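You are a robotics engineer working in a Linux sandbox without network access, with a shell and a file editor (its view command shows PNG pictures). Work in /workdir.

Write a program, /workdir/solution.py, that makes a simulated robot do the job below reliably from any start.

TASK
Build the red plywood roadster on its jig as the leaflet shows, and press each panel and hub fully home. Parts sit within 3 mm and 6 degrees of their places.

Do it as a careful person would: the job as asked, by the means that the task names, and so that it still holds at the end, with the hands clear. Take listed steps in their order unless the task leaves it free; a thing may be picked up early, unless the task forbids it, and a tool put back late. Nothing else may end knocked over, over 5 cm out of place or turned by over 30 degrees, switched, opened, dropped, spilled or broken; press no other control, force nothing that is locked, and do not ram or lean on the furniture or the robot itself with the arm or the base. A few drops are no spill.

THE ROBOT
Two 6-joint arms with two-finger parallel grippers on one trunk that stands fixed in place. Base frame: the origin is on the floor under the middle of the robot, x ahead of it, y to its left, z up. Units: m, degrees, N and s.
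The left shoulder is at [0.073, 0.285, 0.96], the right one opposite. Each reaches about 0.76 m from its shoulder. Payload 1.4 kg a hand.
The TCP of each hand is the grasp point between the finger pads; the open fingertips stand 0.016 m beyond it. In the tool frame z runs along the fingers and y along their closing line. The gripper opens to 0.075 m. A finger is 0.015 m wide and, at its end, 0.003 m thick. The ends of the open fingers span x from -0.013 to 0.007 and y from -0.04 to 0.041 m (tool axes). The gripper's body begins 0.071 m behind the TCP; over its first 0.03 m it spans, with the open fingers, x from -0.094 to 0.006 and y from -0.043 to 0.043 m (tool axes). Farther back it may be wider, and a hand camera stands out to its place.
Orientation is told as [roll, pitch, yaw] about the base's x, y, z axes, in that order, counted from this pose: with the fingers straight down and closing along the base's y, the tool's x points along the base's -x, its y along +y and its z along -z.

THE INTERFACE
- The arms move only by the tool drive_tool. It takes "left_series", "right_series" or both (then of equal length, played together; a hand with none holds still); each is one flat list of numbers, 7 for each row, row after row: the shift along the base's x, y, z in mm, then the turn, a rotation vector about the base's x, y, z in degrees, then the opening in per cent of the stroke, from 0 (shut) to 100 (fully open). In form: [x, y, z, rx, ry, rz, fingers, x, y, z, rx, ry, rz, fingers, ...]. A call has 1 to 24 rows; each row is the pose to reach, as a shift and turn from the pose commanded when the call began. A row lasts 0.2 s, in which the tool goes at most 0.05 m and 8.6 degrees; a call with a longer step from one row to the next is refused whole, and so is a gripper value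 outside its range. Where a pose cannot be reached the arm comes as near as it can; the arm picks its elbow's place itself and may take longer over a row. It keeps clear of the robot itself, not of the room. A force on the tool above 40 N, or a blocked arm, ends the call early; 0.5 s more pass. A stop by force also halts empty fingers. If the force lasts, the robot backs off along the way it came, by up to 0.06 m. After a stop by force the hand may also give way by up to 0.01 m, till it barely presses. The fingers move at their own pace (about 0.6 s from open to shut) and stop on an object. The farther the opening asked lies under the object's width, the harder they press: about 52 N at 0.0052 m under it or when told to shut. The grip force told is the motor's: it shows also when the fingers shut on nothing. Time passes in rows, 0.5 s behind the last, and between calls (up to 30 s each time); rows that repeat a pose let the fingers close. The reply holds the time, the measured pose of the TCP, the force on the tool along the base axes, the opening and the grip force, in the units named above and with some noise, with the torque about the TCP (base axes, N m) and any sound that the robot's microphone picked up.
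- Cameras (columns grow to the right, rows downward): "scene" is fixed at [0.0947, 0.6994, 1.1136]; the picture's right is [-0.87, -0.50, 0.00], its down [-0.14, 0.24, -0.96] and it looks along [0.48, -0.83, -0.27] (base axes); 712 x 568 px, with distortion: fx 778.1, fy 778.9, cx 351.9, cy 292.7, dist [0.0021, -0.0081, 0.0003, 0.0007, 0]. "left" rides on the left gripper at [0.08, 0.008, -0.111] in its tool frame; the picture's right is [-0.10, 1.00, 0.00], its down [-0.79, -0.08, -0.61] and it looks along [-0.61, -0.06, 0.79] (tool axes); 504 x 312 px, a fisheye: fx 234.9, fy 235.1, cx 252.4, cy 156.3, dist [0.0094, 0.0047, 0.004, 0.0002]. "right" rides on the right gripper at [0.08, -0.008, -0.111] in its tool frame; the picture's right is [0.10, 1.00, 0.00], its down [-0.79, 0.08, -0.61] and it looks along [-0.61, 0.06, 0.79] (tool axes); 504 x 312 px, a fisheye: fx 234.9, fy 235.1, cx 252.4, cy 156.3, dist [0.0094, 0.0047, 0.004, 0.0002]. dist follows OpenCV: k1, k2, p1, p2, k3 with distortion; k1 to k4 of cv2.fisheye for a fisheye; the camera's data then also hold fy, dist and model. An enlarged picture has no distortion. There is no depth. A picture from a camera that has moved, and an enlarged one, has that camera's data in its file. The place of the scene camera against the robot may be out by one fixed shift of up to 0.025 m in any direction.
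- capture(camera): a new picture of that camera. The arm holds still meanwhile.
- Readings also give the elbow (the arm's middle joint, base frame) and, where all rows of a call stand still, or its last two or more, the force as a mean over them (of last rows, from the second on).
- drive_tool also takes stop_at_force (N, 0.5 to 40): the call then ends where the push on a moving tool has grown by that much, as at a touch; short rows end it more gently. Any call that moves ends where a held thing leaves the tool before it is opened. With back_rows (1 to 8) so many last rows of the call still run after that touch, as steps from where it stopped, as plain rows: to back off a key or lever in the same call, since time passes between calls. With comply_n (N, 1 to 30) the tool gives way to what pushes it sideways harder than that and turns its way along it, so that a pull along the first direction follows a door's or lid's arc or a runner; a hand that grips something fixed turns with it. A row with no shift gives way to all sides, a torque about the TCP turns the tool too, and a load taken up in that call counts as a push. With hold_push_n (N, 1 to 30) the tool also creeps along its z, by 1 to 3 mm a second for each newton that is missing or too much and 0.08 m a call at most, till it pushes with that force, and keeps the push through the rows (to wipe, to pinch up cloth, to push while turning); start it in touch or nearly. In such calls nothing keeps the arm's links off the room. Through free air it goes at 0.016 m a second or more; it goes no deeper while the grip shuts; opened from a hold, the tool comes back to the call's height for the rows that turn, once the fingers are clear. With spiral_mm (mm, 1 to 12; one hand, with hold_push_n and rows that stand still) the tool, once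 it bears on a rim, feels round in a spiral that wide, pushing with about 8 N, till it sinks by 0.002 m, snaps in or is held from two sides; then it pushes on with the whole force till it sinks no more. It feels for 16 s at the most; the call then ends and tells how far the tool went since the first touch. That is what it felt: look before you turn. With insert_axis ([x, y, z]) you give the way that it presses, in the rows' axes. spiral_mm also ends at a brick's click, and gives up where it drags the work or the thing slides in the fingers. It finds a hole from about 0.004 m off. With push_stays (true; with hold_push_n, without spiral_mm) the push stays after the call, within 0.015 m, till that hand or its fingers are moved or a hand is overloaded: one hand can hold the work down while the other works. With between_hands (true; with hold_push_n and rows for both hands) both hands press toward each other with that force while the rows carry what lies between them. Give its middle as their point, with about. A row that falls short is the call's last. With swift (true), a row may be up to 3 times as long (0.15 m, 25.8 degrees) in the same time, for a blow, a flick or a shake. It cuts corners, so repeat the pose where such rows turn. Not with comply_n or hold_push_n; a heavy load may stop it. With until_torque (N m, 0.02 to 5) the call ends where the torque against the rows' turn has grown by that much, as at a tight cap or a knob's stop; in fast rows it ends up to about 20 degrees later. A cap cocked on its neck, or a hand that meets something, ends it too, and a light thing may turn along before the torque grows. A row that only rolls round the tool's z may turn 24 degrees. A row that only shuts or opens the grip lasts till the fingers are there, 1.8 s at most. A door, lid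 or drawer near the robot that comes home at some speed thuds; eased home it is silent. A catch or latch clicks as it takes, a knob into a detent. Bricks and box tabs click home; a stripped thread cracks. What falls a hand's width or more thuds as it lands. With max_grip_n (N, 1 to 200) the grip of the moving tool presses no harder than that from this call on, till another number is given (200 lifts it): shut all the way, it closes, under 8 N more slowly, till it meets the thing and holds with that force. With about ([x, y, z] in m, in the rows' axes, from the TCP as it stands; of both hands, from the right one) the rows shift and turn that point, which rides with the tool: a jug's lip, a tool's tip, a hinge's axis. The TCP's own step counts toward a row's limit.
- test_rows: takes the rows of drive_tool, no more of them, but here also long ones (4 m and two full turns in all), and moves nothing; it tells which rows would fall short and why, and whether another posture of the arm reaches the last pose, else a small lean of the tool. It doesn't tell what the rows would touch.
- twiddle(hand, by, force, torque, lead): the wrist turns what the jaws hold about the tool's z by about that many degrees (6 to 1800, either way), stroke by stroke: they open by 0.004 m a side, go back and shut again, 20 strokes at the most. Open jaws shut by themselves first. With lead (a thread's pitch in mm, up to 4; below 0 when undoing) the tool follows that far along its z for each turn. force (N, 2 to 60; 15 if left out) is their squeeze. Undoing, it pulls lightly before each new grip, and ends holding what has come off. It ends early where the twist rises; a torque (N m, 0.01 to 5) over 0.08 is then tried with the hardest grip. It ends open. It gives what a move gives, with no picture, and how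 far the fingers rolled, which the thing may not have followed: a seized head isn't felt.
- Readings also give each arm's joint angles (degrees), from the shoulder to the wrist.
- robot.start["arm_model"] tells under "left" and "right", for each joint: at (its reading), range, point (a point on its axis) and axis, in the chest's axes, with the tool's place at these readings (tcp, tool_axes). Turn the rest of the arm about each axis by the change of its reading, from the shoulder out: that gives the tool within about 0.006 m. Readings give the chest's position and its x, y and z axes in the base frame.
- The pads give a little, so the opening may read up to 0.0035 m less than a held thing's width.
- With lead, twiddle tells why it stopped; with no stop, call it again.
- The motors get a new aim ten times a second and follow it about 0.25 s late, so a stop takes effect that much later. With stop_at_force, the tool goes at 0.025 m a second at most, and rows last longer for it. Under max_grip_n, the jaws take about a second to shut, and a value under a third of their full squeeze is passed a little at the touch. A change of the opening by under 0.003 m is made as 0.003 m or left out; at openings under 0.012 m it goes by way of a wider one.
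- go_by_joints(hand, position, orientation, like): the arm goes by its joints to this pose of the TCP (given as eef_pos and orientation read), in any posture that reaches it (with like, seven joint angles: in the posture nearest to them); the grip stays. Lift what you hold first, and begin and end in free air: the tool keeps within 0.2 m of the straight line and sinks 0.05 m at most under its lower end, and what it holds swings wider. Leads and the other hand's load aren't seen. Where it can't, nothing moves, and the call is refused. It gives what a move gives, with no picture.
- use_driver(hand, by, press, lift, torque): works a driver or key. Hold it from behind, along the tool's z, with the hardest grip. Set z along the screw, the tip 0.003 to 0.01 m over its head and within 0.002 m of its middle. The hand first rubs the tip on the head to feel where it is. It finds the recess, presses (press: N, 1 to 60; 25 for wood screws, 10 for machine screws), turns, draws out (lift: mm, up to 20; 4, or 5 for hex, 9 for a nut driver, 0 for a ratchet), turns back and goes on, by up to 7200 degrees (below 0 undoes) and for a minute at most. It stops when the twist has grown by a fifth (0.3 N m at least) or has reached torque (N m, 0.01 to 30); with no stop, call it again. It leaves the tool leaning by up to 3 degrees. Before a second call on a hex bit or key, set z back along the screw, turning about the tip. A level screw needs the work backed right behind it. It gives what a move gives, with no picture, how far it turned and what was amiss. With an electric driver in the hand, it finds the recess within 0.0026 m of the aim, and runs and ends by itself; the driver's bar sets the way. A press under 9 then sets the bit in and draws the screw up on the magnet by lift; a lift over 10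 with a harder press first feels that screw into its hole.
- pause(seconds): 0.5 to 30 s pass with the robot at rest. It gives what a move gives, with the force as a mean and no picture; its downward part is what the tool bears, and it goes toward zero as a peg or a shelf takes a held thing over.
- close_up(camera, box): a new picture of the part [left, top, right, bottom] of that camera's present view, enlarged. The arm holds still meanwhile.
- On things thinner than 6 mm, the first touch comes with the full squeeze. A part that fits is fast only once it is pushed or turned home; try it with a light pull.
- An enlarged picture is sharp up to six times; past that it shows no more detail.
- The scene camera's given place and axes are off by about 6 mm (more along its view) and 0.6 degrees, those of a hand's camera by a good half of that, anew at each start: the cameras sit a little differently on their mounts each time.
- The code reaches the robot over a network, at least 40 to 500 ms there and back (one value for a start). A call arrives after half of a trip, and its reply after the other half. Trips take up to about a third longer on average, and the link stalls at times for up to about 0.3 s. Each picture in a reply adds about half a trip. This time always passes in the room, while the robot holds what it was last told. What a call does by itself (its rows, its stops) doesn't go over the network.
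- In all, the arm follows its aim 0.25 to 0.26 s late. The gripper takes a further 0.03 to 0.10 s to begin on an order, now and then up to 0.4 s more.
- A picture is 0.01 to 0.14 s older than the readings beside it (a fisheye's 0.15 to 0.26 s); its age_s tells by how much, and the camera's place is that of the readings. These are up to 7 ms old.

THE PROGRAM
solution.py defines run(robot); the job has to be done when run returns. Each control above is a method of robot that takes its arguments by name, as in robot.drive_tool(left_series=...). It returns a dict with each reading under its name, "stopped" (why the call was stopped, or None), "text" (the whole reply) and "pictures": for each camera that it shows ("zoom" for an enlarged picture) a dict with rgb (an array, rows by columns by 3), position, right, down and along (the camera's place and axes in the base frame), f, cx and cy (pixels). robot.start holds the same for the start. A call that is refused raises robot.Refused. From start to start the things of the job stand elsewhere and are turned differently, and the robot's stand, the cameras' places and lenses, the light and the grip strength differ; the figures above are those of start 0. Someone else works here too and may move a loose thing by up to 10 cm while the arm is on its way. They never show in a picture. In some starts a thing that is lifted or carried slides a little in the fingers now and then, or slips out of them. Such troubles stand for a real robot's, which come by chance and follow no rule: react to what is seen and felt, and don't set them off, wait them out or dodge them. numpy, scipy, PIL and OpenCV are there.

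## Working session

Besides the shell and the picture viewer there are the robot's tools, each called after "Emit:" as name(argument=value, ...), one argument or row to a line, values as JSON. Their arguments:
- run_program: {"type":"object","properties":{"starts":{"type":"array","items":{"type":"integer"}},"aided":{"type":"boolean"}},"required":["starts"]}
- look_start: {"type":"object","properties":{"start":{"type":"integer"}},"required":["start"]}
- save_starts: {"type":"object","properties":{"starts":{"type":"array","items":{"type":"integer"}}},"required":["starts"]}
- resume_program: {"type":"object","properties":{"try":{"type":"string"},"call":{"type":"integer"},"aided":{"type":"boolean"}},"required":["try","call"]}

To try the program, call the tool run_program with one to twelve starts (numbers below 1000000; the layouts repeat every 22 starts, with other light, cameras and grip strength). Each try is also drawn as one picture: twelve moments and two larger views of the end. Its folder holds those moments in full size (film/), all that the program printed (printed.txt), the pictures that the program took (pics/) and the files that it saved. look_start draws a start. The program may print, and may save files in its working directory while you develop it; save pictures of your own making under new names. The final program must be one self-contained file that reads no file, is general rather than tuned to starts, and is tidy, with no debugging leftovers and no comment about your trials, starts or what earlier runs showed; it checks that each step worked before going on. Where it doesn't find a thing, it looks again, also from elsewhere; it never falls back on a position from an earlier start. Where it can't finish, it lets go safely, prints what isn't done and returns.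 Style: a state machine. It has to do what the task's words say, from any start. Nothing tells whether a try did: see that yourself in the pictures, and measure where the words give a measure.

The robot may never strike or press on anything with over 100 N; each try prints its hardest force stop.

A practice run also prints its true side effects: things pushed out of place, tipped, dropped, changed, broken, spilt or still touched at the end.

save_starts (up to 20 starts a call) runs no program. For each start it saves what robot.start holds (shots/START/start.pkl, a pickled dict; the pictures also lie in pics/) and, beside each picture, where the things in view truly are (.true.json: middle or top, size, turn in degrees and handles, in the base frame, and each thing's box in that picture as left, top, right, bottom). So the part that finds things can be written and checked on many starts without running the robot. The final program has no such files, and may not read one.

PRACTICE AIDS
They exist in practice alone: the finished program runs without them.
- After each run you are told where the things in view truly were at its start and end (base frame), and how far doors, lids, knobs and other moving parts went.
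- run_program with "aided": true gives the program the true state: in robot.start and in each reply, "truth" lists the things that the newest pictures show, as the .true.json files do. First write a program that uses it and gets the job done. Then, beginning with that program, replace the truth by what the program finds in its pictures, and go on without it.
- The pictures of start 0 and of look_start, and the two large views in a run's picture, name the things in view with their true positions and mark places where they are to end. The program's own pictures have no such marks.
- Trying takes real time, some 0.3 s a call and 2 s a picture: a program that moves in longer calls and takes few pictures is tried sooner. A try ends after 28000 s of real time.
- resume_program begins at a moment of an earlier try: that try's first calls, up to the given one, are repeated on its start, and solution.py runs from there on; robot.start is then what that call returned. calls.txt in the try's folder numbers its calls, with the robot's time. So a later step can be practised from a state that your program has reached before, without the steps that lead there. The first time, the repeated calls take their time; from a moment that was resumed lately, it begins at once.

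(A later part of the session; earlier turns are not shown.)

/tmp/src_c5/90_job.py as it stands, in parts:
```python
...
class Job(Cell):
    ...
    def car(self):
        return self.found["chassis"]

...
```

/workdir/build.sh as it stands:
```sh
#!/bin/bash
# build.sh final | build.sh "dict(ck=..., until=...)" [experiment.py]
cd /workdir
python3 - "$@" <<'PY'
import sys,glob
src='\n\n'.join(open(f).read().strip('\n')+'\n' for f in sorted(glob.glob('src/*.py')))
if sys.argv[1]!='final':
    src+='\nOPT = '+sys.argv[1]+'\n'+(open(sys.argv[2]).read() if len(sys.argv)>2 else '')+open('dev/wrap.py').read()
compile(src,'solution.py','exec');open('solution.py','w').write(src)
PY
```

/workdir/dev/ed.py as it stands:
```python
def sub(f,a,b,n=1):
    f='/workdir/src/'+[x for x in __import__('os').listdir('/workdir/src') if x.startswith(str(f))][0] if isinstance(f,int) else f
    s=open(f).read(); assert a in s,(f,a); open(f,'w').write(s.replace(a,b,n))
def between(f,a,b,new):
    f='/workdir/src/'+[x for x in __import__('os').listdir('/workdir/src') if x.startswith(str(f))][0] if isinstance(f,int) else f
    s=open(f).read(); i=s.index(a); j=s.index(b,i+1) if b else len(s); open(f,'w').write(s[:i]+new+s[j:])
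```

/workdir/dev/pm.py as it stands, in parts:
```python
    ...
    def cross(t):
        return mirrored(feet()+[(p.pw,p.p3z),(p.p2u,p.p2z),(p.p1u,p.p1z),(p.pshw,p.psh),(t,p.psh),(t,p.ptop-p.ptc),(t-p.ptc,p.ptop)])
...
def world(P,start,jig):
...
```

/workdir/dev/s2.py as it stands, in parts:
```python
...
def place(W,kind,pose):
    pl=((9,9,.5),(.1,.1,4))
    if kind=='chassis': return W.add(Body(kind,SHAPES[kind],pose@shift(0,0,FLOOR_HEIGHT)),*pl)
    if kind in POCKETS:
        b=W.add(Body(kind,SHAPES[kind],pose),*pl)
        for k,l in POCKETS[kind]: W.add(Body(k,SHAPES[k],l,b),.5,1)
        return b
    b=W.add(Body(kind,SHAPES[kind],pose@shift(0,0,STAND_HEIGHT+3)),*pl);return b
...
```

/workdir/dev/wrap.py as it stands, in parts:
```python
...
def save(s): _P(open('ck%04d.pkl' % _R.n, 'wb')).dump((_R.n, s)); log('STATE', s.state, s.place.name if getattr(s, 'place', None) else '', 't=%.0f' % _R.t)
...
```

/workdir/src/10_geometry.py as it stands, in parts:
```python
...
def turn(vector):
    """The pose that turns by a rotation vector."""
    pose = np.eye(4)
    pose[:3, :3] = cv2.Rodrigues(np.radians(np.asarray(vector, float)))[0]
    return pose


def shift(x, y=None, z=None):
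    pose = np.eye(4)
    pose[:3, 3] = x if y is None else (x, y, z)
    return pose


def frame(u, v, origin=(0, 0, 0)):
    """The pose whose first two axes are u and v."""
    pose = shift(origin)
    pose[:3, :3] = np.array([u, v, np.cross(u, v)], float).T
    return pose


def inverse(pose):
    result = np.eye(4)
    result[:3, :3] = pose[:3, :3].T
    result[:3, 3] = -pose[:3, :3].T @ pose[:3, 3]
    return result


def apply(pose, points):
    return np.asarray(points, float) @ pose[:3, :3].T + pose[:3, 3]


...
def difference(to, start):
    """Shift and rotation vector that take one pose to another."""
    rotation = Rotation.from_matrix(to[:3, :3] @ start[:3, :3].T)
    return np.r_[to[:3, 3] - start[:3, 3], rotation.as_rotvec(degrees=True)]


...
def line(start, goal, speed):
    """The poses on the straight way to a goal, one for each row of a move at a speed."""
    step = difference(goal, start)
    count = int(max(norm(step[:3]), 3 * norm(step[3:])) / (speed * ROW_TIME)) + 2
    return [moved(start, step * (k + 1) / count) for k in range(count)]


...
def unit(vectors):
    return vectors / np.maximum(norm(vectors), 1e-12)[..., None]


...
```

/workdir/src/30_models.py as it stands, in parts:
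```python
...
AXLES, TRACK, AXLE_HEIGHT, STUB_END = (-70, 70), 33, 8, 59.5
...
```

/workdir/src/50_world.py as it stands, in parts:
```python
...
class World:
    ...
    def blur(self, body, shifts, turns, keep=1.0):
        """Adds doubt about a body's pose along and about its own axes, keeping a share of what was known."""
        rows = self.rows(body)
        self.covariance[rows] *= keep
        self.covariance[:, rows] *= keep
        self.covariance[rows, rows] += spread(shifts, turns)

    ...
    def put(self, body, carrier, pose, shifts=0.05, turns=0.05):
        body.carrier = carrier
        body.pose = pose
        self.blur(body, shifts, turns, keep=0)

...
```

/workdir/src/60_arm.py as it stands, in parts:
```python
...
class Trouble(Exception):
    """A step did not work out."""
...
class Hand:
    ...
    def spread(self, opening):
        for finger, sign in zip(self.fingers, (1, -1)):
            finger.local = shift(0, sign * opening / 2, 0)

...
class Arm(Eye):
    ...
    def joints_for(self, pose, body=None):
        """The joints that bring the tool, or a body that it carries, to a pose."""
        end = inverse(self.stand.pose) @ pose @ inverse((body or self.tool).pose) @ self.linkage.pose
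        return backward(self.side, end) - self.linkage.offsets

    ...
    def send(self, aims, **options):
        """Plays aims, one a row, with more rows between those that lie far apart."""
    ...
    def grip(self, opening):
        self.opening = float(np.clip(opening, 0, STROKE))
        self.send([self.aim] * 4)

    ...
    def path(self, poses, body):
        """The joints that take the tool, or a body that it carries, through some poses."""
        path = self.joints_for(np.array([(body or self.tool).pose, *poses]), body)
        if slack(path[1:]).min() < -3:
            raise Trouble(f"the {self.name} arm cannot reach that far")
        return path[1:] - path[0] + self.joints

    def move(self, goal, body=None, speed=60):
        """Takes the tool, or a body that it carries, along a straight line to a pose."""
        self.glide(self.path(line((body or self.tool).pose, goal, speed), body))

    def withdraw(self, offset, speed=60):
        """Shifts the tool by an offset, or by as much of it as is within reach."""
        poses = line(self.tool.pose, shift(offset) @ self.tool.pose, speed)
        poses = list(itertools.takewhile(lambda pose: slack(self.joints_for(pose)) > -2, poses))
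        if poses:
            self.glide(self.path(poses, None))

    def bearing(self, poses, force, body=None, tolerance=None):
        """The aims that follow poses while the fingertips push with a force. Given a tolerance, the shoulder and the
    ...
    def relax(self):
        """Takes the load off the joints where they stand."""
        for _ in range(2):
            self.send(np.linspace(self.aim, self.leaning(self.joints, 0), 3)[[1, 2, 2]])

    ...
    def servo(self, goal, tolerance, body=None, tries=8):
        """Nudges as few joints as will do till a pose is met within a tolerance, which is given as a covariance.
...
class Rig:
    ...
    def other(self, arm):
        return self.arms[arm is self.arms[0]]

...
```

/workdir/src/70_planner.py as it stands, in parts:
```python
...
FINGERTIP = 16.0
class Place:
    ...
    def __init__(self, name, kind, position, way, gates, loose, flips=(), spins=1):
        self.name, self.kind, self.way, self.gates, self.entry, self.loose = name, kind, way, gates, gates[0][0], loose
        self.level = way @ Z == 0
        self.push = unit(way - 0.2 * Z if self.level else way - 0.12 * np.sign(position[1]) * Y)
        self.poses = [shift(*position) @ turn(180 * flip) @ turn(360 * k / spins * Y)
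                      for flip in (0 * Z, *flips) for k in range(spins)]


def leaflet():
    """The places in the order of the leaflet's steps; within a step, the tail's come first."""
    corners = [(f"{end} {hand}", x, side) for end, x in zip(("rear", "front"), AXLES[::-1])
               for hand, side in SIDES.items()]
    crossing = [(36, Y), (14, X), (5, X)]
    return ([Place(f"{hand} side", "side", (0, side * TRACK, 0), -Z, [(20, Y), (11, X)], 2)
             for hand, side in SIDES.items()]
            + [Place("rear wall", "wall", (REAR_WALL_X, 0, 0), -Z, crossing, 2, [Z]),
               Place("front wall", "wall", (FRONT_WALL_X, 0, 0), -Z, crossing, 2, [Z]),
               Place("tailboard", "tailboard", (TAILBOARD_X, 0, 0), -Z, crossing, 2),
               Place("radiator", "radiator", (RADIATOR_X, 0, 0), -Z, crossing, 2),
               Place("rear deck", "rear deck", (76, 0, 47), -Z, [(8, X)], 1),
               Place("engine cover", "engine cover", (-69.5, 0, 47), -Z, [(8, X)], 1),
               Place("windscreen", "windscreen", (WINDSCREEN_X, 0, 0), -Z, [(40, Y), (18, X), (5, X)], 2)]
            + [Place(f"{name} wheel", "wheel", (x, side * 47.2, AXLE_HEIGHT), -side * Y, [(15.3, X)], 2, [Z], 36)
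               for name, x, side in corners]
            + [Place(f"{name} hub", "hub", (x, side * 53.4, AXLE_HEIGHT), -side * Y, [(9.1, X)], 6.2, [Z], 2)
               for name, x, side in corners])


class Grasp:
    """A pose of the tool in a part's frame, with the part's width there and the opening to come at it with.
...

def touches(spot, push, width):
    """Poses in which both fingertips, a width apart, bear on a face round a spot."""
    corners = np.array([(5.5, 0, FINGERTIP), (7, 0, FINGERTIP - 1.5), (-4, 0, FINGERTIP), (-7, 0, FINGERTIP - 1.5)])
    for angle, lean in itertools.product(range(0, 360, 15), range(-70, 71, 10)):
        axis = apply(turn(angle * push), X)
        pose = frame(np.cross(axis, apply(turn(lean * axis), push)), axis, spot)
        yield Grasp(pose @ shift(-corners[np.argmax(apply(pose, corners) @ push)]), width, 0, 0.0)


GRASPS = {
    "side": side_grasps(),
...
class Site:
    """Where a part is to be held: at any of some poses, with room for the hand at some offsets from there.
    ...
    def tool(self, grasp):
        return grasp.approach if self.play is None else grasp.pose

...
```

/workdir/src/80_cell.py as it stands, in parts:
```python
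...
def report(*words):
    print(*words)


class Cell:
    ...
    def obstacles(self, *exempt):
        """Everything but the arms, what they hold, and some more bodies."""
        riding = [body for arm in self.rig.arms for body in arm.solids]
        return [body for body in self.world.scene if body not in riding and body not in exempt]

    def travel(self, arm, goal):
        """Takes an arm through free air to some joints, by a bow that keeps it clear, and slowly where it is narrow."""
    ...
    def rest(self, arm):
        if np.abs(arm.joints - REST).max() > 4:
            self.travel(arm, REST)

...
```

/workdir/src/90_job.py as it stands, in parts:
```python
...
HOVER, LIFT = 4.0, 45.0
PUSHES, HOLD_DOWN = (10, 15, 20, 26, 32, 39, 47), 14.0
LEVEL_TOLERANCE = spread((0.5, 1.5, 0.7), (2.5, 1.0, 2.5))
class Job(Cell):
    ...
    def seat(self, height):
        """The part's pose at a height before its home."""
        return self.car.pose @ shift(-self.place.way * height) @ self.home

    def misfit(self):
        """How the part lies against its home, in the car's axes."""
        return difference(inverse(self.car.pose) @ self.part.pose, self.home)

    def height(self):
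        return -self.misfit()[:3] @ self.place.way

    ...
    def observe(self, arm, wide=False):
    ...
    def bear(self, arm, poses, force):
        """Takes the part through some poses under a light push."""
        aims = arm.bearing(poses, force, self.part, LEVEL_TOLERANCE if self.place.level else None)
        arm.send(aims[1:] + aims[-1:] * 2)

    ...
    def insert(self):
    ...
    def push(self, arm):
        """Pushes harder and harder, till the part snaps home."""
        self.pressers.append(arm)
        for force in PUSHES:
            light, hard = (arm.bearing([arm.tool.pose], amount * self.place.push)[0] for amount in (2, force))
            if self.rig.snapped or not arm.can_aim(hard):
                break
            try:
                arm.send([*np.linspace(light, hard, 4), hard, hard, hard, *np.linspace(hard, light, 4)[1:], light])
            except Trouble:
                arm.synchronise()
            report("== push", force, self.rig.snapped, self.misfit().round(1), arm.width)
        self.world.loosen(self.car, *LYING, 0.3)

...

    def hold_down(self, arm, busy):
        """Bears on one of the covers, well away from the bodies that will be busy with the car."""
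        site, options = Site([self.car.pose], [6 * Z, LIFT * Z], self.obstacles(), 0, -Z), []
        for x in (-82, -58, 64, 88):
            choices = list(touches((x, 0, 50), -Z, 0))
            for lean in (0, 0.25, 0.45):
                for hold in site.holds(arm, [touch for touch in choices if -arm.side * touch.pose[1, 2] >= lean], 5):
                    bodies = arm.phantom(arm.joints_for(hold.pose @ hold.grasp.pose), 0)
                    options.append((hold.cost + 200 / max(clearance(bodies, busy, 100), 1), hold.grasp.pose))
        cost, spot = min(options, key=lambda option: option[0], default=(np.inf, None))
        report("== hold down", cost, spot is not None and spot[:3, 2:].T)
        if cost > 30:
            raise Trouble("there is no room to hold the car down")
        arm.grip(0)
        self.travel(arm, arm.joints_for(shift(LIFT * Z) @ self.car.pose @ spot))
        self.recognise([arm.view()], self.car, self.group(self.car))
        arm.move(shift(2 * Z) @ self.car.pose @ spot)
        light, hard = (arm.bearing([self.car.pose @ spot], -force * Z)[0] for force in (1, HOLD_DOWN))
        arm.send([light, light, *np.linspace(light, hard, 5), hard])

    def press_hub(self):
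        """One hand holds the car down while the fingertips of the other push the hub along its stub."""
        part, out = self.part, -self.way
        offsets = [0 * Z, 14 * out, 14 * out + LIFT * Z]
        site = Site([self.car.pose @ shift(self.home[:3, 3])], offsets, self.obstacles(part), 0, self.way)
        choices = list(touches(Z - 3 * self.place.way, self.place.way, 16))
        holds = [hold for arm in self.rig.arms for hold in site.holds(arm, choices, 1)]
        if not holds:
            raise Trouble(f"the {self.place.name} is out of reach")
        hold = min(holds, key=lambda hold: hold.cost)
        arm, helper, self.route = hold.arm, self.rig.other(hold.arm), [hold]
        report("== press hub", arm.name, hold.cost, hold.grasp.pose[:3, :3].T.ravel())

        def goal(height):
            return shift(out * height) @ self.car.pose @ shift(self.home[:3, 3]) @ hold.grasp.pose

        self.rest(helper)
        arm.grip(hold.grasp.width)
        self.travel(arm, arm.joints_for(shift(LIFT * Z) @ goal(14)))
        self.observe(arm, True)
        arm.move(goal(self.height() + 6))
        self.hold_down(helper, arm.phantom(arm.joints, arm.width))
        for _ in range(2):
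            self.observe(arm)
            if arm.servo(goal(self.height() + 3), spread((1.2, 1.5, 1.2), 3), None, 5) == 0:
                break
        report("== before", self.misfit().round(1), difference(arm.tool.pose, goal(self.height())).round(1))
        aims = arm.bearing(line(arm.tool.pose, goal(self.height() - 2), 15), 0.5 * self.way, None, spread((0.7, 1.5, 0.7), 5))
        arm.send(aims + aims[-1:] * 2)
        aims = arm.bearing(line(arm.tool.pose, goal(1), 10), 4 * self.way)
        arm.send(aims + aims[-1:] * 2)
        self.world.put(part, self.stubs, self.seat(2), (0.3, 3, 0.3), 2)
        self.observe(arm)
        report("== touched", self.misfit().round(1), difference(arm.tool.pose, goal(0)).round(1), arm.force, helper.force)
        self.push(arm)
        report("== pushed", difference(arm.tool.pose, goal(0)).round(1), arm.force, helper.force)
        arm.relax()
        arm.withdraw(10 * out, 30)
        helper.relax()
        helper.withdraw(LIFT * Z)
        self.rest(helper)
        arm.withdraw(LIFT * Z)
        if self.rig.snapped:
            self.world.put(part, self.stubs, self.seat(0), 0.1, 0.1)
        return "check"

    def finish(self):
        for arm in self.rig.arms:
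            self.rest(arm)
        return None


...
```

View /tmp/m.png

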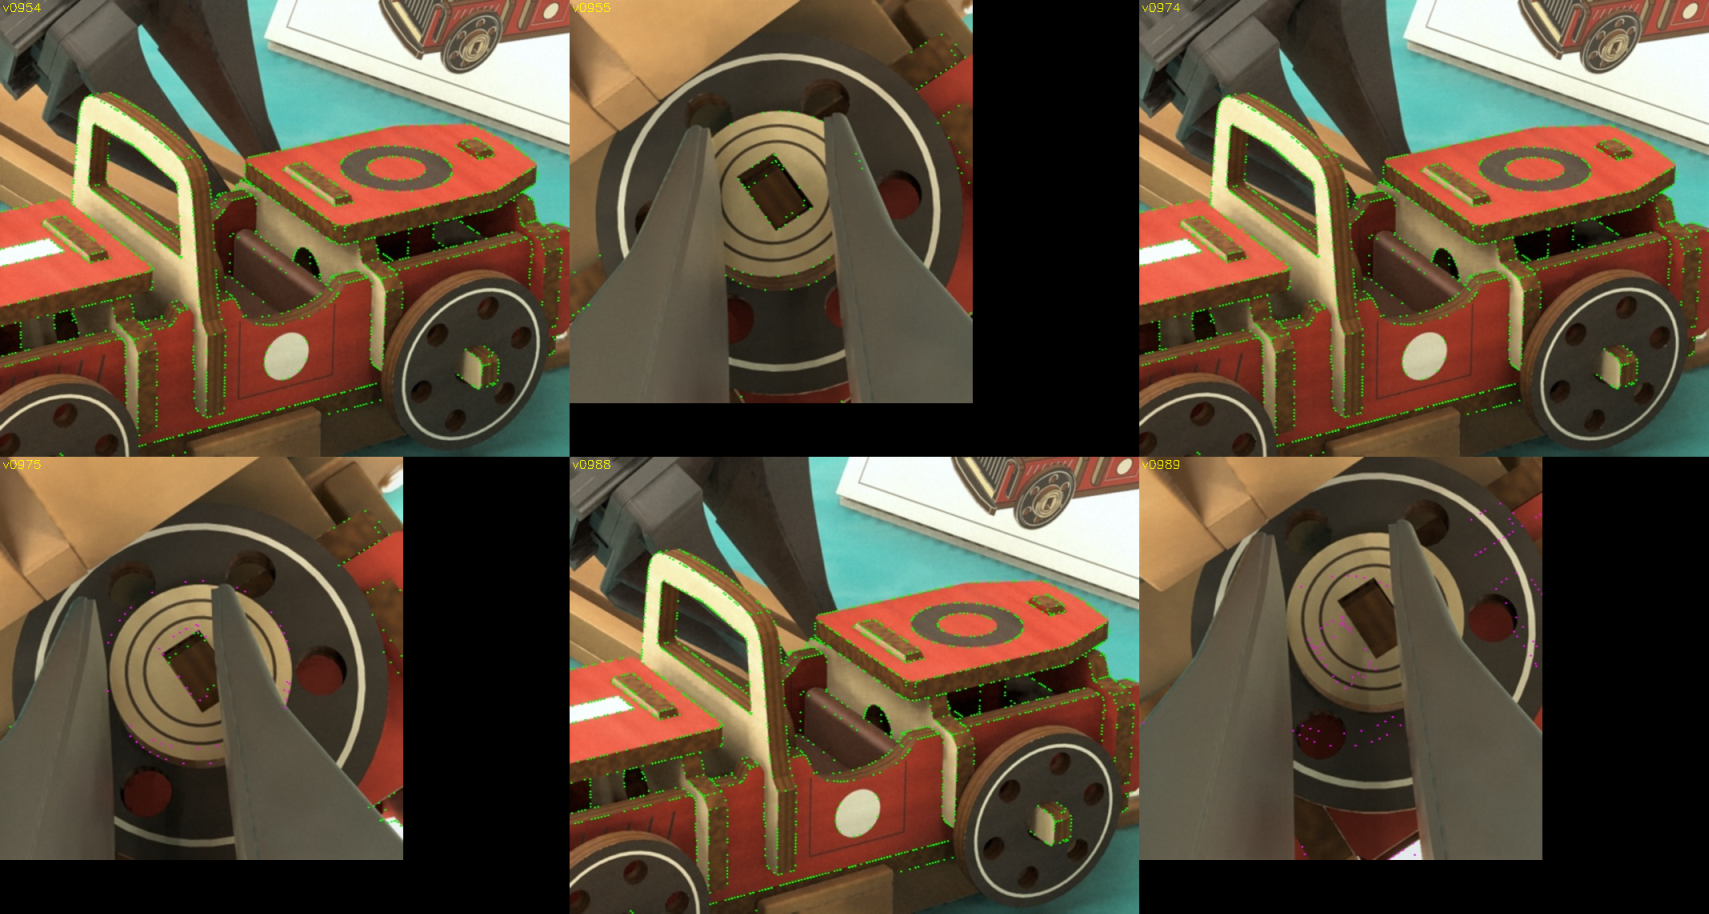

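```bash
cd /workdir && python3 - <<'E'
import sys; sys.path.insert(0,'dev')
from ed import *
between(90,'    def hold_down','    def finish','''    def press_hub(self):
        """Takes a hub that hangs on its stub by the rim, across its middle, to push it on."""
        part, out = self.part, -self.way
        offsets = [0 * Z, 14 * out, 14 * out + LIFT * Z]
        site = Site([self.car.pose @ shift(self.home[:3, 3])], offsets, self.obstacles(part), None, self.way)
        choices = list(tip_grasps(1.2 * self.place.way, self.place.way, 26, 5))
        holds = [hold for arm in self.rig.arms for hold in site.holds(arm, choices, 1)]
        if not holds:
            raise Trouble(f"the {self.place.name} is out of reach")
        hold = min(holds, key=lambda hold: hold.cost)
        arm, self.route = hold.arm, [hold]
        report("== press hub", arm.name, hold.cost, hold.grasp.pose[:3, :3].T.ravel())

        def goal(back):
            return shift(out * (self.height() + back)) @ self.car.pose @ shift(self.home[:3, 3]) @ hold.grasp.pose

        self.rest(self.rig.other(arm))
        arm.grip(hold.grasp.opening)
        self.travel(arm, arm.joints_for(shift(LIFT * Z) @ goal(10)))
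        self.observe(arm, True)
        arm.move(goal(10))
        for back in (8, 0, 0):
            self.observe(arm)
            arm.servo(goal(back), spread((1.5, 1 + back / 4, 1.5), (2, 4, 2)), None, 6)
        report("== before", self.misfit().round(1), difference(arm.tool.pose, goal(0)).round(1))
        arm.grip(0)
        report("== width", arm.width, difference(arm.tool.pose, goal(0)).round(1))
        self.world.put(part, arm.tool, part.pose, 1, 4)
        self.observe(arm)
        report("== gripped", self.misfit().round(1), difference(arm.tool.pose, goal(0)).round(1), arm.force)
        self.bear(arm, line(part.pose, self.seat(0), 10), 3 * self.way)
        self.world.blur(part, 0.5, 3)
        self.observe(arm)
        report("== touched", self.misfit().round(1), difference(arm.tool.pose, goal(0)).round(1), arm.force)
        self.push(arm)
        arm.relax()
        self.world.blur(part, 0.5, 3)
        self.observe(arm)
        report("== pushed", self.misfit().round(1), difference(arm.tool.pose, goal(0)).round(1), arm.force)
        self.world.put(part, self.stubs, part.pose, 0.3, 1)
        arm.grip(hold.grasp.opening)
        arm.withdraw(10 * out, 30)
        arm.withdraw(LIFT * Z)
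        return "check"

''')
between(70,'def touches','GRASPS = {','''def tip_grasps(spot, push, width, play):
    """The grasps across a disc that faces a push, with the foremost corners of the fingertips level with a spot."""
    corners = np.array([(5.5, 0, FINGERTIP), (7, 0, FINGERTIP - 1.5), (-4, 0, FINGERTIP), (-7, 0, FINGERTIP - 1.5)])
    for angle, lean in itertools.product(range(0, 360, 15), range(-70, 71, 10)):
        axis = apply(turn(angle * push), X)
        pose = frame(np.cross(axis, apply(turn(lean * axis), push)), axis, spot)
        yield Grasp(pose @ shift(-corners[np.argmax(apply(pose, corners) @ push)]), width, play, 0.0)


''')
sub(70,'way - 0.2 * Z','way - 0.25 * Z')
sub(90,'PUSHES, HOLD_DOWN = (10, 15, 20, 26, 32, 39, 47), 14.0','PUSHES = (10, 15, 20, 26, 32, 39, 47)')
sub(90,'''        self.pressers.append(arm)
''','''        self.pressers.append(arm)
        self.place.push = unit(self.way - 0.25 * Z) if self.place.level else self.place.push
''')
E
./build.sh "dict(ck='/workdir/runs/028_start8/ck0932.pkl', quiet=1)"
```

```text
(no output)
```

Emit:
resume_program(
  try="028_start8",
  call=932,
)

```text
start 8: the program ran to its end; ended at 1736 s after 404 calls; force stops 1, the hardest at 40 N; side effects: none; picture: runs/030_start8/film.png
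truly, at the start (base frame, m): black road wheel middle [0.426, -0.24, 0.775], turned -97.0 degrees; black road wheel middle [0.415, -0.33, 0.775], turned -97.0 degrees; black road wheel middle [0.468, -0.246, 0.775], turned -97.0 degrees; black road wheel middle [0.456, -0.335, 0.775], turned -97.0 degrees; red body side middle [0.553, 0.095, 0.767], turned -177.0 degrees; red body side middle [0.595, 0.097, 0.767], turned -177.0 degrees; black radiator middle [0.382, 0.244, 0.775], turned -79.0 degrees; red tailboard middle [0.402, 0.146, 0.775], turned -79.0 degrees; pale cross wall middle [0.42, 0.252, 0.775], turned -79.0 degrees; pale cross wall middle [0.439, 0.154, 0.775], turned -79.0 degrees; big windscreen middle [0.473, 0.212, 0.791], turned -79.0 degrees; striped engine cover middle [0.624, -0.276, 0.757], turned -69.0 degrees; red rear deck middle [0.69, -0.395, 0.757], turned -95.0 degrees; pale hub middle [0.39, -0.191, 0.76], turned 83.0 degrees; pale hub middle [0.382, -0.25, 0.76], turned 83.0 degrees; pale hub middle [0.375, -0.31, 0.76], turned 83.0 degrees
truly, at the end (base frame, m): black road wheel middle [0.575, -0.15, 0.773], turned 178.0 degrees; black road wheel middle [0.579, -0.056, 0.773], turned -2.0 degrees; black road wheel middle [0.435, -0.145, 0.773], turned -180.0 degrees; black road wheel middle [0.439, -0.05, 0.773], turned -2.0 degrees; red body side middle [0.515, -0.067, 0.786], turned -92.0 degrees; red body side middle [0.513, -0.133, 0.786], turned -92.0 degrees; black radiator middle [0.404, -0.096, 0.789], turned -92.0 degrees; red tailboard middle [0.61, -0.104, 0.789], turned -92.0 degrees; pale cross wall middle [0.471, -0.099, 0.789], turned -92.0 degrees; pale cross wall middle [0.553, -0.102, 0.789], turned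 -92.0 degrees; big windscreen middle [0.499, -0.1, 0.805], turned -92.0 degrees; striped engine cover middle [0.438, -0.098, 0.813], turned -92.0 degrees; red rear deck middle [0.583, -0.103, 0.813], turned -92.0 degrees; pale hub middle [0.579, -0.049, 0.774], turned -2.0 degrees; pale hub middle [0.575, -0.157, 0.774], turned 178.0 degrees; pale hub middle [0.435, -0.152, 0.774], turned 180.0 degrees
calls 1336 real 647 sim 1736.3
```

```bash
cd /workdir && grep -E "==|!!|Trouble|swept|gate" runs/030_start8/log.txt | cut -c1-170 | head -90
```

```text
[932 0s] == press hub left 5.07 [ 0.2   0.64 -0.74  0.97  0.    0.26  0.17 -0.77 -0.62]
[958 25s] == before [-0.1  5.7 -0.3 -8.4  0.2 -0.2] [-0.8  0.2 -0.7  0.4 -1.8  0.4]
[959 27s] == width 24.20 [-0.3 -0.8  0.   0.3 -2.   0.3]
[961 29s] == gripped [ 0.2  6.4 -0.  -8.8 -0.7 -0.3] [-0.1 -0.4 -0.1  0.3 -2.1  0.5] [ 0.36 -0.23 -0.05]
[964 38s] == touched [ 0.5  2.4 -0.3 -7.6  0.9  4.4] [-0.8 -0.7  0.1  2.  -0.3  5.3] [-2.13  8.14  5.03]
[966 43s] == push 10 False [-0.2  2.7 -1.5 -7.2  1.5  4.6] 24.50
[968 47s] == push 15 False [-0.5  2.5 -1.3 -6.9  1.6  4.8] 24.50
[970 52s] == push 20 False [-0.2  2.5 -1.3 -6.9  1.7  4.9] 24.50
[972 59s] == push 26 False [-0.3  2.3 -1.1 -6.7  2.   5. ] 24.50
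[974 62s] !! drive_tool stopped in row 9 (left hand): the arm was blocked; the commanded pose is now the measured one ['stopped in row 9 (left hand): the arm was blocked;
[975 64s] == push 32 False [-0.   1.9 -0.4 -6.9  1.9  4.9] 24.50
[977 67s] !! drive_tool stopped in row 8 (left hand): the arm was blocked (hand on something outside); the commanded pose is now the measured one ['stopped in row 8 (left
[978 69s] == push 39 False [ 0.2 -0.6 -0.2 -7.5  1.5  4.4] 24.50
[980 73s] !! drive_tool stopped in row 8 (left hand): the arm was blocked (hand on something outside); the commanded pose is now the measured one ['stopped in row 8 (left
[981 74s] == push 47 False [ 0.1 -0.9 -0.2 -7.8  1.1  4.3] 24.50
[985 80s] == pushed [ 0.5 -1.4 -0.3 -3.3  0.1  3.7] [-0.8 -1.4  0.   2.1 -0.1  5.3] [-4.2  2.1  0.9]
[991 91s] == final rear left hub True False [ 0.   1.6  0.1  0.6 -0.   2.1]
[991 91s] == press hub left 5.23 [ 0.2   0.64 -0.74  0.97  0.    0.26  0.17 -0.77 -0.62]
[1012 111s] == before [-0.1  1.5 -0.1  0.5  0.1  2.5] [ 0.5 -0.3  0.3 -0.1 -1.2  0.1]
[1013 113s] == width 24.50 [ 0.1 -0.8  0.3 -0.  -1.1  0.1]
[1015 116s] == gripped [-0.   2.1 -0.   0.6  0.   3.8] [-0.4 -1.2  0.3 -0.1 -1.   0.5] [ 1.93 -0.35  0.01]
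[1018 122s] == touched [-0.1 -0.4 -0.1  1.7 -0.3  2.8] [-0.4 -0.8  0.4 -0.1 -1.3  0.7] [0.13 3.84 0.26]
[1020 128s] == push 10 False [-0.1 -0.5 -1.4  2.   0.1  2.9] 24.50
[1022 134s] == push 15 False [-0.2 -0.8 -1.6  2.   0.3  2.8] 24.20
[1024 141s] == push 20 False [-0.4 -1.3 -1.5  2.   0.5  2.9] 24.50
[1026 149s] == push 26 False [-0.3 -1.4 -1.3  2.   0.6  2.9] 24.50
[1028 154s] !! drive_tool stopped in row 9 (left hand): the arm was blocked (hand on something outside); the commanded pose is now the measured one ['stopped in row 9 (le
[1029 156s] == push 32 False [ 0.  -0.5 -0.8  1.8  0.5  2.8] 24.50
[1031 160s] !! drive_tool stopped in row 8 (left hand): the arm was blocked (hand on something outside); the commanded pose is now the measured one ['heard: snap', 'stopp
[1032 161s] == push 39 True [-0.3 -0.2 -0.6  1.5  0.6  2.6] 24.50
[1036 169s] == pushed [-0.1  1.1  0.1  0.5  0.4  3.1] [-0.5 -1.1  0.5 -0.4 -0.4  0.6] [-2.2  1.5  0.5]
[1042 176s] == final rear left hub True True [-0.1  1.3  0.2  0.4  0.2  0.7]
[1042 177s] == rear right hub 6.10 ['right', 'right']
[1054 190s] == width 4.80 6
[1081 229s]   gate 9.10 [ 1.  -8.   0.5  0.6 -0.2 -0.2] [ 1.1  -0.15 -0.28]
[1082 234s]   swept -1.00 0.50 [-0.7 -7.2  0.3 -0.1 -0.1 -0.2] [-1.66 -2.7  -1.17]
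[1085 238s]   gate 9.10 [-0.5 -7.6  0.3  1.5 -0.1 -0.9] [ 0.44 -0.98 -0.66]
[1086 242s]   swept 1.00 0.55 [ 0.8 -9.3  0.4  2.  -0.   0.7] [ 0.01 -0.4  -0.71]
[1089 247s]   gate 9.10 [-0.5 -7.6  0.4  1.5 -0.4 -0.5] [ 0.21 -2.3  -0.98]
[1090 251s]   swept 1.00 0.66 [ 1.2 -8.5  0.5  2.9 -0.3  0.8] [-1.25 -0.56 -0.41]
[1093 255s]   gate 9.10 [-0.2 -7.6  0.2  1.9 -0.6 -0.4] [-1.14 -2.58 -1.04]
[1094 260s]   swept 1.00 0.78 [ 1.1 -9.   0.1  2.6 -0.5  0.7] [-1.77 -1.03 -0.81]
[1097 265s]   gate 9.10 [-0.3 -7.6  0.3  1.6 -0.8 -0.2] [-0.11 -3.09 -1.33]
[1098 270s]   swept 1.00 0.99 [ 1.2 -9.4  0.2  3.2 -0.6  1.2] [-0.72 -0.7  -0.82]
[1101 275s]   gate 9.10 [ 0.2 -7.5  0.1  2.  -0.8 -0.1] [ 3.36 -1.75 -0.81]
[1102 282s]   swept -1.00 1.26 [-2.5 -4.7 -0.2  0.6 -0.9  0.3] [ 1.87 -1.54 -1.05]
[1105 287s]   gate 9.10 [-0.1 -2.9  0.1  2.7 -0.4  1.3] [ 0.99 -0.71 -0.36]
[1108 293s]   gate end [-0.2 -3.3  0.3  2.1 -0.6  0.4] [ 2.11 -2.21  0.13]
[1115 306s] == final rear right hub True False [ 0.1 -5.2 -0.5  7.6  0.2  1.6]
[1115 306s] == press hub right 4.06 [-0.09  0.94  0.33  0.97  0.    0.26  0.24  0.34 -0.91]
[1130 319s] == before [ 0.2 -5.2 -0.5  7.5  0.2  1.7] [-1.1 -0.2  0.1 -0.2  0.6  0.2]
[1131 321s] == width 24.20 [-0.2  0.1  0.9 -0.1  0.3  0.2]
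[1133 323s] == gripped [ 0.1 -4.2  0.2  5.5  0.2 -1.6] [ 0.1 -0.5  0.3 -0.2  0.4  0.4] [-0.61  0.39 -0.13]
[1136 331s] == touched [ 0.1 -2.4 -0.   5.3 -1.1 -1.9] [-0.1 -0.4  0.1 -0.6 -0.5  0.2] [-0.04 -3.36  0.11]
[1138 336s] == push 10 False [ 0.6 -1.5 -0.1  5.2 -1.2 -1.9] 24.20
[1140 340s] == push 15 False [ 1.3 -0.8 -0.   5.1 -1.3 -1.9] 24.20
[1142 345s] == push 20 False [ 1.4 -0.2 -0.1  5.2 -1.3 -1.9] 24.20
[1144 350s] !! drive_tool None ['heard: snap']
[1144 350s] == push 26 True [ 1.1  2.  -0.2  5.3 -1.3 -1.9] 24.20
[1148 355s] == pushed [-0.2 -0.3  0.2  3.  -1.8 -1.3] [-0.4  0.2  0.2 -0.7 -0.6 -0.7] [-0.6  0.1  1. ]
[1154 361s] == final rear right hub True True [-0.  -0.6 -0.1 -0.2 -2.  -0.3]
[1154 362s] == front left hub 5.40 ['right', 'right']
[1165 372s] == width 5.00 6
[1183 396s]   gate 9.10 [ 0.1  5.9  0.3 -1.3  0.3  0.6] [ 1.63  1.3  -0.45]
[1186 401s]   gate end [ 0.1  3.   0.3 -1.8  0.4  0.1] [-1.82  1.35 -0.78]
[1193 413s] == final front left hub True False [-0.3  4.6 -0.3 -5.6  0.3 -1.6]
[1193 413s] == press hub left 4.09 [ 0.2   0.64 -0.74  0.97  0.    0.26  0.17 -0.77 -0.62]
[1211 430s] == before [-0.1  5.4 -0.1 -5.   0.1 -1.4] [-1.2 -0.3 -0.7 -0.1 -0.1 -0.4]
[1212 433s] == width 24.50 [-0.6 -0.2 -0.6  0.1 -0.4 -0.4]
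[1214 435s] == gripped [ 0.2  3.7  0.  -4.9  0.7  6.3] [ 0.4  0.8 -0.5 -0.  -0.2 -0.7] [-1.1   0.53 -0.15]
[1217 444s] == touched [ 0.1  2.1 -0.  -4.4 -0.   6.6] [ 0.2  0.8 -0.4  0.7 -0.9 -0.5] [-2.75  8.7   5.48]
[1219 450s] == push 10 False [-0.8  1.8 -0.6 -4.3  0.2  6.6] 24.50
[1221 455s] == push 15 False [-1.1  1.6 -0.7 -4.3  0.2  6.6] 24.50
[1223 460s] == push 20 False [-1.1  1.4 -0.7 -4.3  0.3  6.5] 24.50
[1225 466s] == push 26 False [-1.5  1.2 -0.7 -4.1  0.6  6.4] 24.50
[1227 473s] == push 32 False [-1.5  0.9 -0.6 -4.1  0.6  6.5] 24.50
[1229 481s] !! drive_tool None ['heard: snap']
[1229 481s] == push 39 True [-1.4 -2.5 -0.3 -4.6  0.2  6.3] 24.50
[1233 487s] == pushed [-0.1  0.9  0.2 -0.2 -1.   3.7] [ 0.  -0.1 -0.3  0.4 -1.2 -0.7] [0.1 0.4 1.6]
[1239 494s] == final front left hub True True [-0.1  1.2  0.1  0.4 -0.7  0.8]
[1239 495s] == front right hub 4.60 ['right', 'right']
[1250 507s] == width 5.00 6
[1272 539s]   gate 9.10 [-0.7 -7.7  0.3  0.5  0.1 -0.3] [-1.77 -1.73 -0.49]
[1273 542s]   swept 1.00 0.50 [ 0.8 -5.7  0.4  1.3 -0.1 -0.1] [-0.24 -0.1  -0.59]
[1276 548s]   gate 9.10 [ 0.4 -3.4 -0.1  0.4 -0.2  0.6] [-1.63 -2.8  -0.49]
[1279 554s]   gate end [ 0.6 -3.4 -0.2  0.5 -0.   0.3] [-1.66 -3.12 -0.61]
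[1286 569s] == final front right hub True False [ 0.1 -5.3 -0.6  9.9  0.4 -2.5]
[1286 569s] == press hub right 3.72 [ 0.    0.94  0.34  1.    0.    0.    0.    0.34 -0.94]
[1305 588s] == before [ 0.1 -5.3 -0.6  9.8  0.7 -2.5] [ 0.5  0.7  0.5  0.2 -0.1  0.2]
[1306 590s] == width 24.50 [ 0.5  0.6  0.6  0.2 -0.1  0.2]
```

```bash
cd /workdir && grep -E "==|!!|Trouble" runs/030_start8/log.txt | cut -c1-150 | tail -14; python3 -c "
from PIL import Image
im=Image.open('runs/030_start8/film.png'); print(im.size); w,h=im.size; im.crop((0,int(h*.58),w,h)).save('/tmp/m.png')"
```

```text
[1286 569s] == press hub right 3.72 [ 0.    0.94  0.34  1.    0.    0.    0.    0.34 -0.94]
[1305 588s] == before [ 0.1 -5.3 -0.6  9.8  0.7 -2.5] [ 0.5  0.7  0.5  0.2 -0.1  0.2]
[1306 590s] == width 24.50 [ 0.5  0.6  0.6  0.2 -0.1  0.2]
[1308 593s] == gripped [ 0.1 -5.3 -0.3  9.7  1.1 -2.5] [ 0.1  0.3  0.5  0.1 -0.1  0. ] [-0.03  0.22 -0.36]
[1311 603s] == touched [ 0.1 -4.2  0.1  9.1  0.4 -1. ] [ 0.2  0.5  0.6 -0.5 -0.7  1.5] [-1.82 -7.68  4.76]
[1313 608s] == push 10 False [ 0.1 -3.8  0.3  9.1  0.5 -0.9] 24.50
[1315 612s] == push 15 False [-0.2 -3.4  0.3  9.2  0.6 -0.9] 24.50
[1317 617s] == push 20 False [-2.2 -1.5  0.1  9.1  1.1 -1. ] 24.50
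[1319 622s] == push 26 False [-2.3 -1.   0.1  9.1  1.3 -1.2] 24.50
[1321 626s] == push 32 False [-2.2 -0.9  0.   9.   1.5 -1.6] 24.50
[1323 630s] !! drive_tool stopped in row 9 (right hand): the force on the tool passed its limit at 40 N (the readings are from after the stop); the co
[1324 632s] == push 39 True [-2.2  3.7 -0.2  9.9  1.6 -1.9] 24.20
[1328 638s] == pushed [ 0.1 -0.3  0.4  0.9  1.3  2.5] [0.6 1.8 0.2 0.3 0.5 2.6] [ 1.  -0.9 -0.3]
[1334 644s] == final front right hub True True [ 0.  -0.7 -0.  -0.4  1.2 -0. ]
(1280, 1000)
```

View /tmp/m.png

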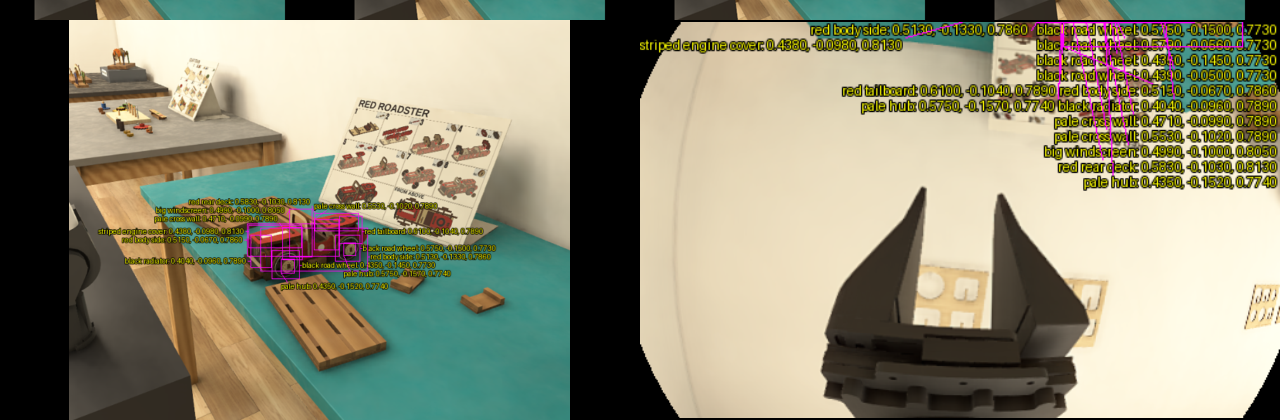

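```bash
cd /workdir && python3 - <<'E'
import sys; sys.path.insert(0,'dev')
from ed import *
sub(70,'(x, side * 53.4, AXLE_HEIGHT), -side * Y, [(9.1, X)], 6.2','(x, side * 54, AXLE_HEIGHT), -side * Y, [(8.5, X)], 5.6')
E
grep -E "STATE|==|gate|swept" runs/028_start3/log.txt | awk -F'[][ ]' '$2>=430 && $2<=500' | cut -c1-150
cat > dev/e17.py <<'E'
def experiment(job):
    self=job; arm=self.route[0].arm; part=self.part
    print(arm.joints, arm.tool.pose[:3,2], self.route[0].grasp.pose[:3,3])
    def show(f):
        self.world.blur(self.car,(.5,.5,1),(1,.5,.5)); self.world.blur(part,1,1); self.observe(arm)
        print(_R.n,f,self.rig.snapped,'car',difference(self.car.local,self.car.usual).round(1),'part',self.misfit().round(1),'tool',difference(inverse(self.car.pose)@arm.tool.pose,self.home@self.route[0].grasp.pose).round(1),arm.force,arm.width)
    show(0)
    for f in (6,10,14,18,22,26,30):
        hard=arm.bearing([arm.tool.pose], -f*Z)[0]
        try: arm.send([*np.linspace(arm.aim,hard,4)[1:],hard,hard])
        except Trouble as t: print(t); break
        show(f)
        if self.rig.snapped: break
    arm.relax(); show(0)
E
ls runs/028_start3/ck04*
```

```text
[430 580s] == final rear deck True True [-0.  -0.   0.1 -0.   0.   0.1]
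[430 580s] STATE choose rear deck t=565
[430 581s] == engine cover 2.50 ['right', 'right']
[430 581s] STATE pick engine cover t=565
[448 594s] == width 54.90 56
[450 599s] STATE carry engine cover t=597
[452 600s] STATE offer engine cover t=597
[465 617s] STATE insert engine cover t=613
[468 621s]   gate 8 [ 0.3  0.3  6.2 -0.5  0.3  0.1] [0.22 0.19 3.12]
[469 624s]   swept -1.00 0.50 [-1.1  2.   5.1 -0.3 -0.2  0. ] [ 5.53  2.72 -0.52]
[472 628s]   gate 8 [-0.3  0.2  1.5  0.  -0.2  0.2] [0.55 1.09 3.6 ]
[475 632s]   gate end [-0.1  0.3  1.4  0.1 -0.1  0.1] [-3.82 -2.46  4.44]
[475 632s] STATE press engine cover t=621
[477 636s] == push 10 False [-1.   1.5  0.1 -0.  -0.1  0.3] 54.90
[479 640s] == push 15 False [-1.2  1.6 -0.1 -0.1 -0.1  0.4] 54.90
[481 643s] == push 20 False [-0.6  1.  -0.2 -0.2 -0.2  0.2] 54.90
[483 647s] == push 26 False [-1.1  1.9 -0.3 -0.2 -0.2  0.4] 54.90
[485 650s] == push 32 False [-0.9  1.9 -0.2 -0.3 -0.2  0.4] 54.90
[488 654s] == push 39 False [-0.4  1.3  0.9 -0.2 -0.2  0.3] 54.90
[491 658s] == push 47 True [-0.5  0.8 -0.7 -0.4 -0.1  0.3] 54.90
[491 658s] STATE let_go engine cover t=644
[497 666s] STATE check engine cover t=652
[500 669s] == final engine cover True True [-0.   0.   0.1 -0.  -0.1  0. ]
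[500 669s] STATE choose engine cover t=652
[500 669s] == windscreen 4.70 ['left', 'left']
[500 669s] STATE pick windscreen t=652
runs/028_start3/ck0409.pkl
runs/028_start3/ck0419.pkl
runs/028_start3/ck0421.pkl
runs/028_start3/ck0427.pkl
runs/028_start3/ck0430.pkl
runs/028_start3/ck0450.pkl
runs/028_start3/ck0452.pkl
runs/028_start3/ck0465.pkl
runs/028_start3/ck0475.pkl
runs/028_start3/ck0491.pkl
runs/028_start3/ck0497.pkl
```

```bash
cd /workdir && ./build.sh "dict(ck='/workdir/runs/028_start3/ck0475.pkl', quiet=1)" dev/e17.py
```

```text
(no output)
```

Emit:
resume_program(
  try="028_start3",
  call=475,
)

```text
start 3: the program ran to its end; ended at 647 s after 27 calls; force stops 0; side effects: big cover is still touched; picture: runs/031_start3/film.png
truly, at the start (base frame, m): black road wheel middle [0.39, -0.28, 0.775], turned -100.0 degrees; black road wheel middle [0.375, -0.368, 0.775], turned -100.0 degrees; black road wheel middle [0.432, -0.286, 0.775], turned -100.0 degrees; black road wheel middle [0.417, -0.375, 0.775], turned -100.0 degrees; red body side middle [0.539, 0.185, 0.767], turned -154.0 degrees; red body side middle [0.577, 0.204, 0.767], turned -154.0 degrees; black radiator middle [0.352, 0.206, 0.775], turned -100.0 degrees; red tailboard middle [0.335, 0.108, 0.775], turned -100.0 degrees; pale cross wall middle [0.39, 0.2, 0.775], turned -100.0 degrees; pale cross wall middle [0.372, 0.101, 0.775], turned -100.0 degrees; big windscreen middle [0.425, 0.143, 0.791], turned -100.0 degrees; striped engine cover middle [0.523, -0.329, 0.757], turned -109.0 degrees; red rear deck middle [0.607, -0.444, 0.757], turned -116.0 degrees; pale hub middle [0.356, -0.228, 0.76], turned 80.0 degrees; pale hub middle [0.346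, -0.287, 0.76], turned 80.0 degrees; pale hub middle [0.336, -0.347, 0.76], turned 80.0 degrees
truly, at the end (base frame, m): black road wheel middle [0.39, -0.28, 0.775], turned -100.0 degrees; black road wheel middle [0.375, -0.368, 0.775], turned -100.0 degrees; black road wheel middle [0.432, -0.286, 0.775], turned -100.0 degrees; black road wheel middle [0.417, -0.375, 0.775], turned -100.0 degrees; red body side middle [0.464, -0.067, 0.786], turned -90.0 degrees; red body side middle [0.464, -0.133, 0.786], turned -90.0 degrees; black radiator middle [0.354, -0.099, 0.789], turned -90.0 degrees; red tailboard middle [0.56, -0.1, 0.789], turned -90.0 degrees; pale cross wall middle [0.421, -0.099, 0.79], turned -90.0 degrees; pale cross wall middle [0.503, -0.1, 0.789], turned -90.0 degrees; big windscreen middle [0.424, 0.142, 0.791], turned -100.0 degrees; striped engine cover middle [0.388, -0.099, 0.814], turned -90.0 degrees; red rear deck middle [0.533, -0.1, 0.813], turned -90.0 degrees; pale hub middle [0.356, -0.228, 0.76], turned 80.0 degrees; pale hub middle [0.346, -0.287, 0.76], turned 80.0 degrees; pale hub middle [0.336, -0.347, 0.76], turned 80.0 degrees
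[ 32.2  26.3 107.3  30.   97.4  33.1] [ 0.26 -0.   -0.97] [ 0.02 -0.08 11.11]
477 0 False car [-0.9  0.3  0.1  0.   0.  -0.4] part [-0.1  0.3  1.4  0.1 -0.1  0.1] tool [-0.   0.3  1.2  0.1 -0.2  0.1] [-3.82 -2.46  4.44] 54.9
480 6 False car [-0.8  0.1  0.1  0.   0.  -0.4] part [-0.2  0.3  1.1  0.   0.2  0. ] tool [-0.1  0.2  0.9  0.  -0.1  0.1] [-0.02  0.02  8.45] 54.9
483 10 False car [-0.8  0.  -0.   0.   0.  -0.4] part [-0.2  0.2  0.7  0.   0.9  0. ] tool [-0.1  0.2  0.4  0.  -0.1  0.1] [-0.36 -0.96 13.19] 54.9
486 14 False car [-0.9  0.2  0.   0.   0.  -0.4] part [-0.2  0.2  0.7  0.   1.   0. ] tool [-0.1  0.2  0.4  0.  -0.2  0.1] [-0.35 -0.7  17.2 ] 54.9
489 18 False car [-0.8  0.1  0.1  0.   0.  -0.4] part [-0.2  0.2  0.7 -0.   0.9  0. ] tool [-0.1  0.2  0.4  0.  -0.2  0.1] [-2.18 -1.26 23.16] 54.9
492 22 False car [-0.8 -0.2 -0.1  0.   0.  -0.4] part [-0.1  0.3  0.6 -0.   0.9 -0. ] tool [-0.1  0.3  0.4 -0.  -0.2  0.1] [-1.9  -1.54 25.61] 54.9
495 26 False car [-0.8 -0.1 -0.1  0.   0.1 -0.4] part [-0.1  0.3  0.7 -0.1  0.9  0. ] tool [-0.   0.3  0.4 -0.  -0.2  0.1] [-2.85 -1.82 29.04] 54.9
498 30 False car [-0.8 -0.1 -0.   0.   0.  -0.4] part [-0.   0.3  0.6 -0.   0.8  0. ] tool [ 0.1  0.3  0.2 -0.  -0.2  0.1] [-1.32 -1.02 33.1 ] 54.9
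502 0 False car [-0.8  0.2 -0.   0.1 -0.  -0.4] part [ 5.4  1.4 10.4  0.4 -0.3 -0.1] tool [ 5.2  1.4 10.   0.5 -1.5 -0. ] [ 0.  -1.   2.6] 54.9
calls 502 real 446 sim 645.6
```

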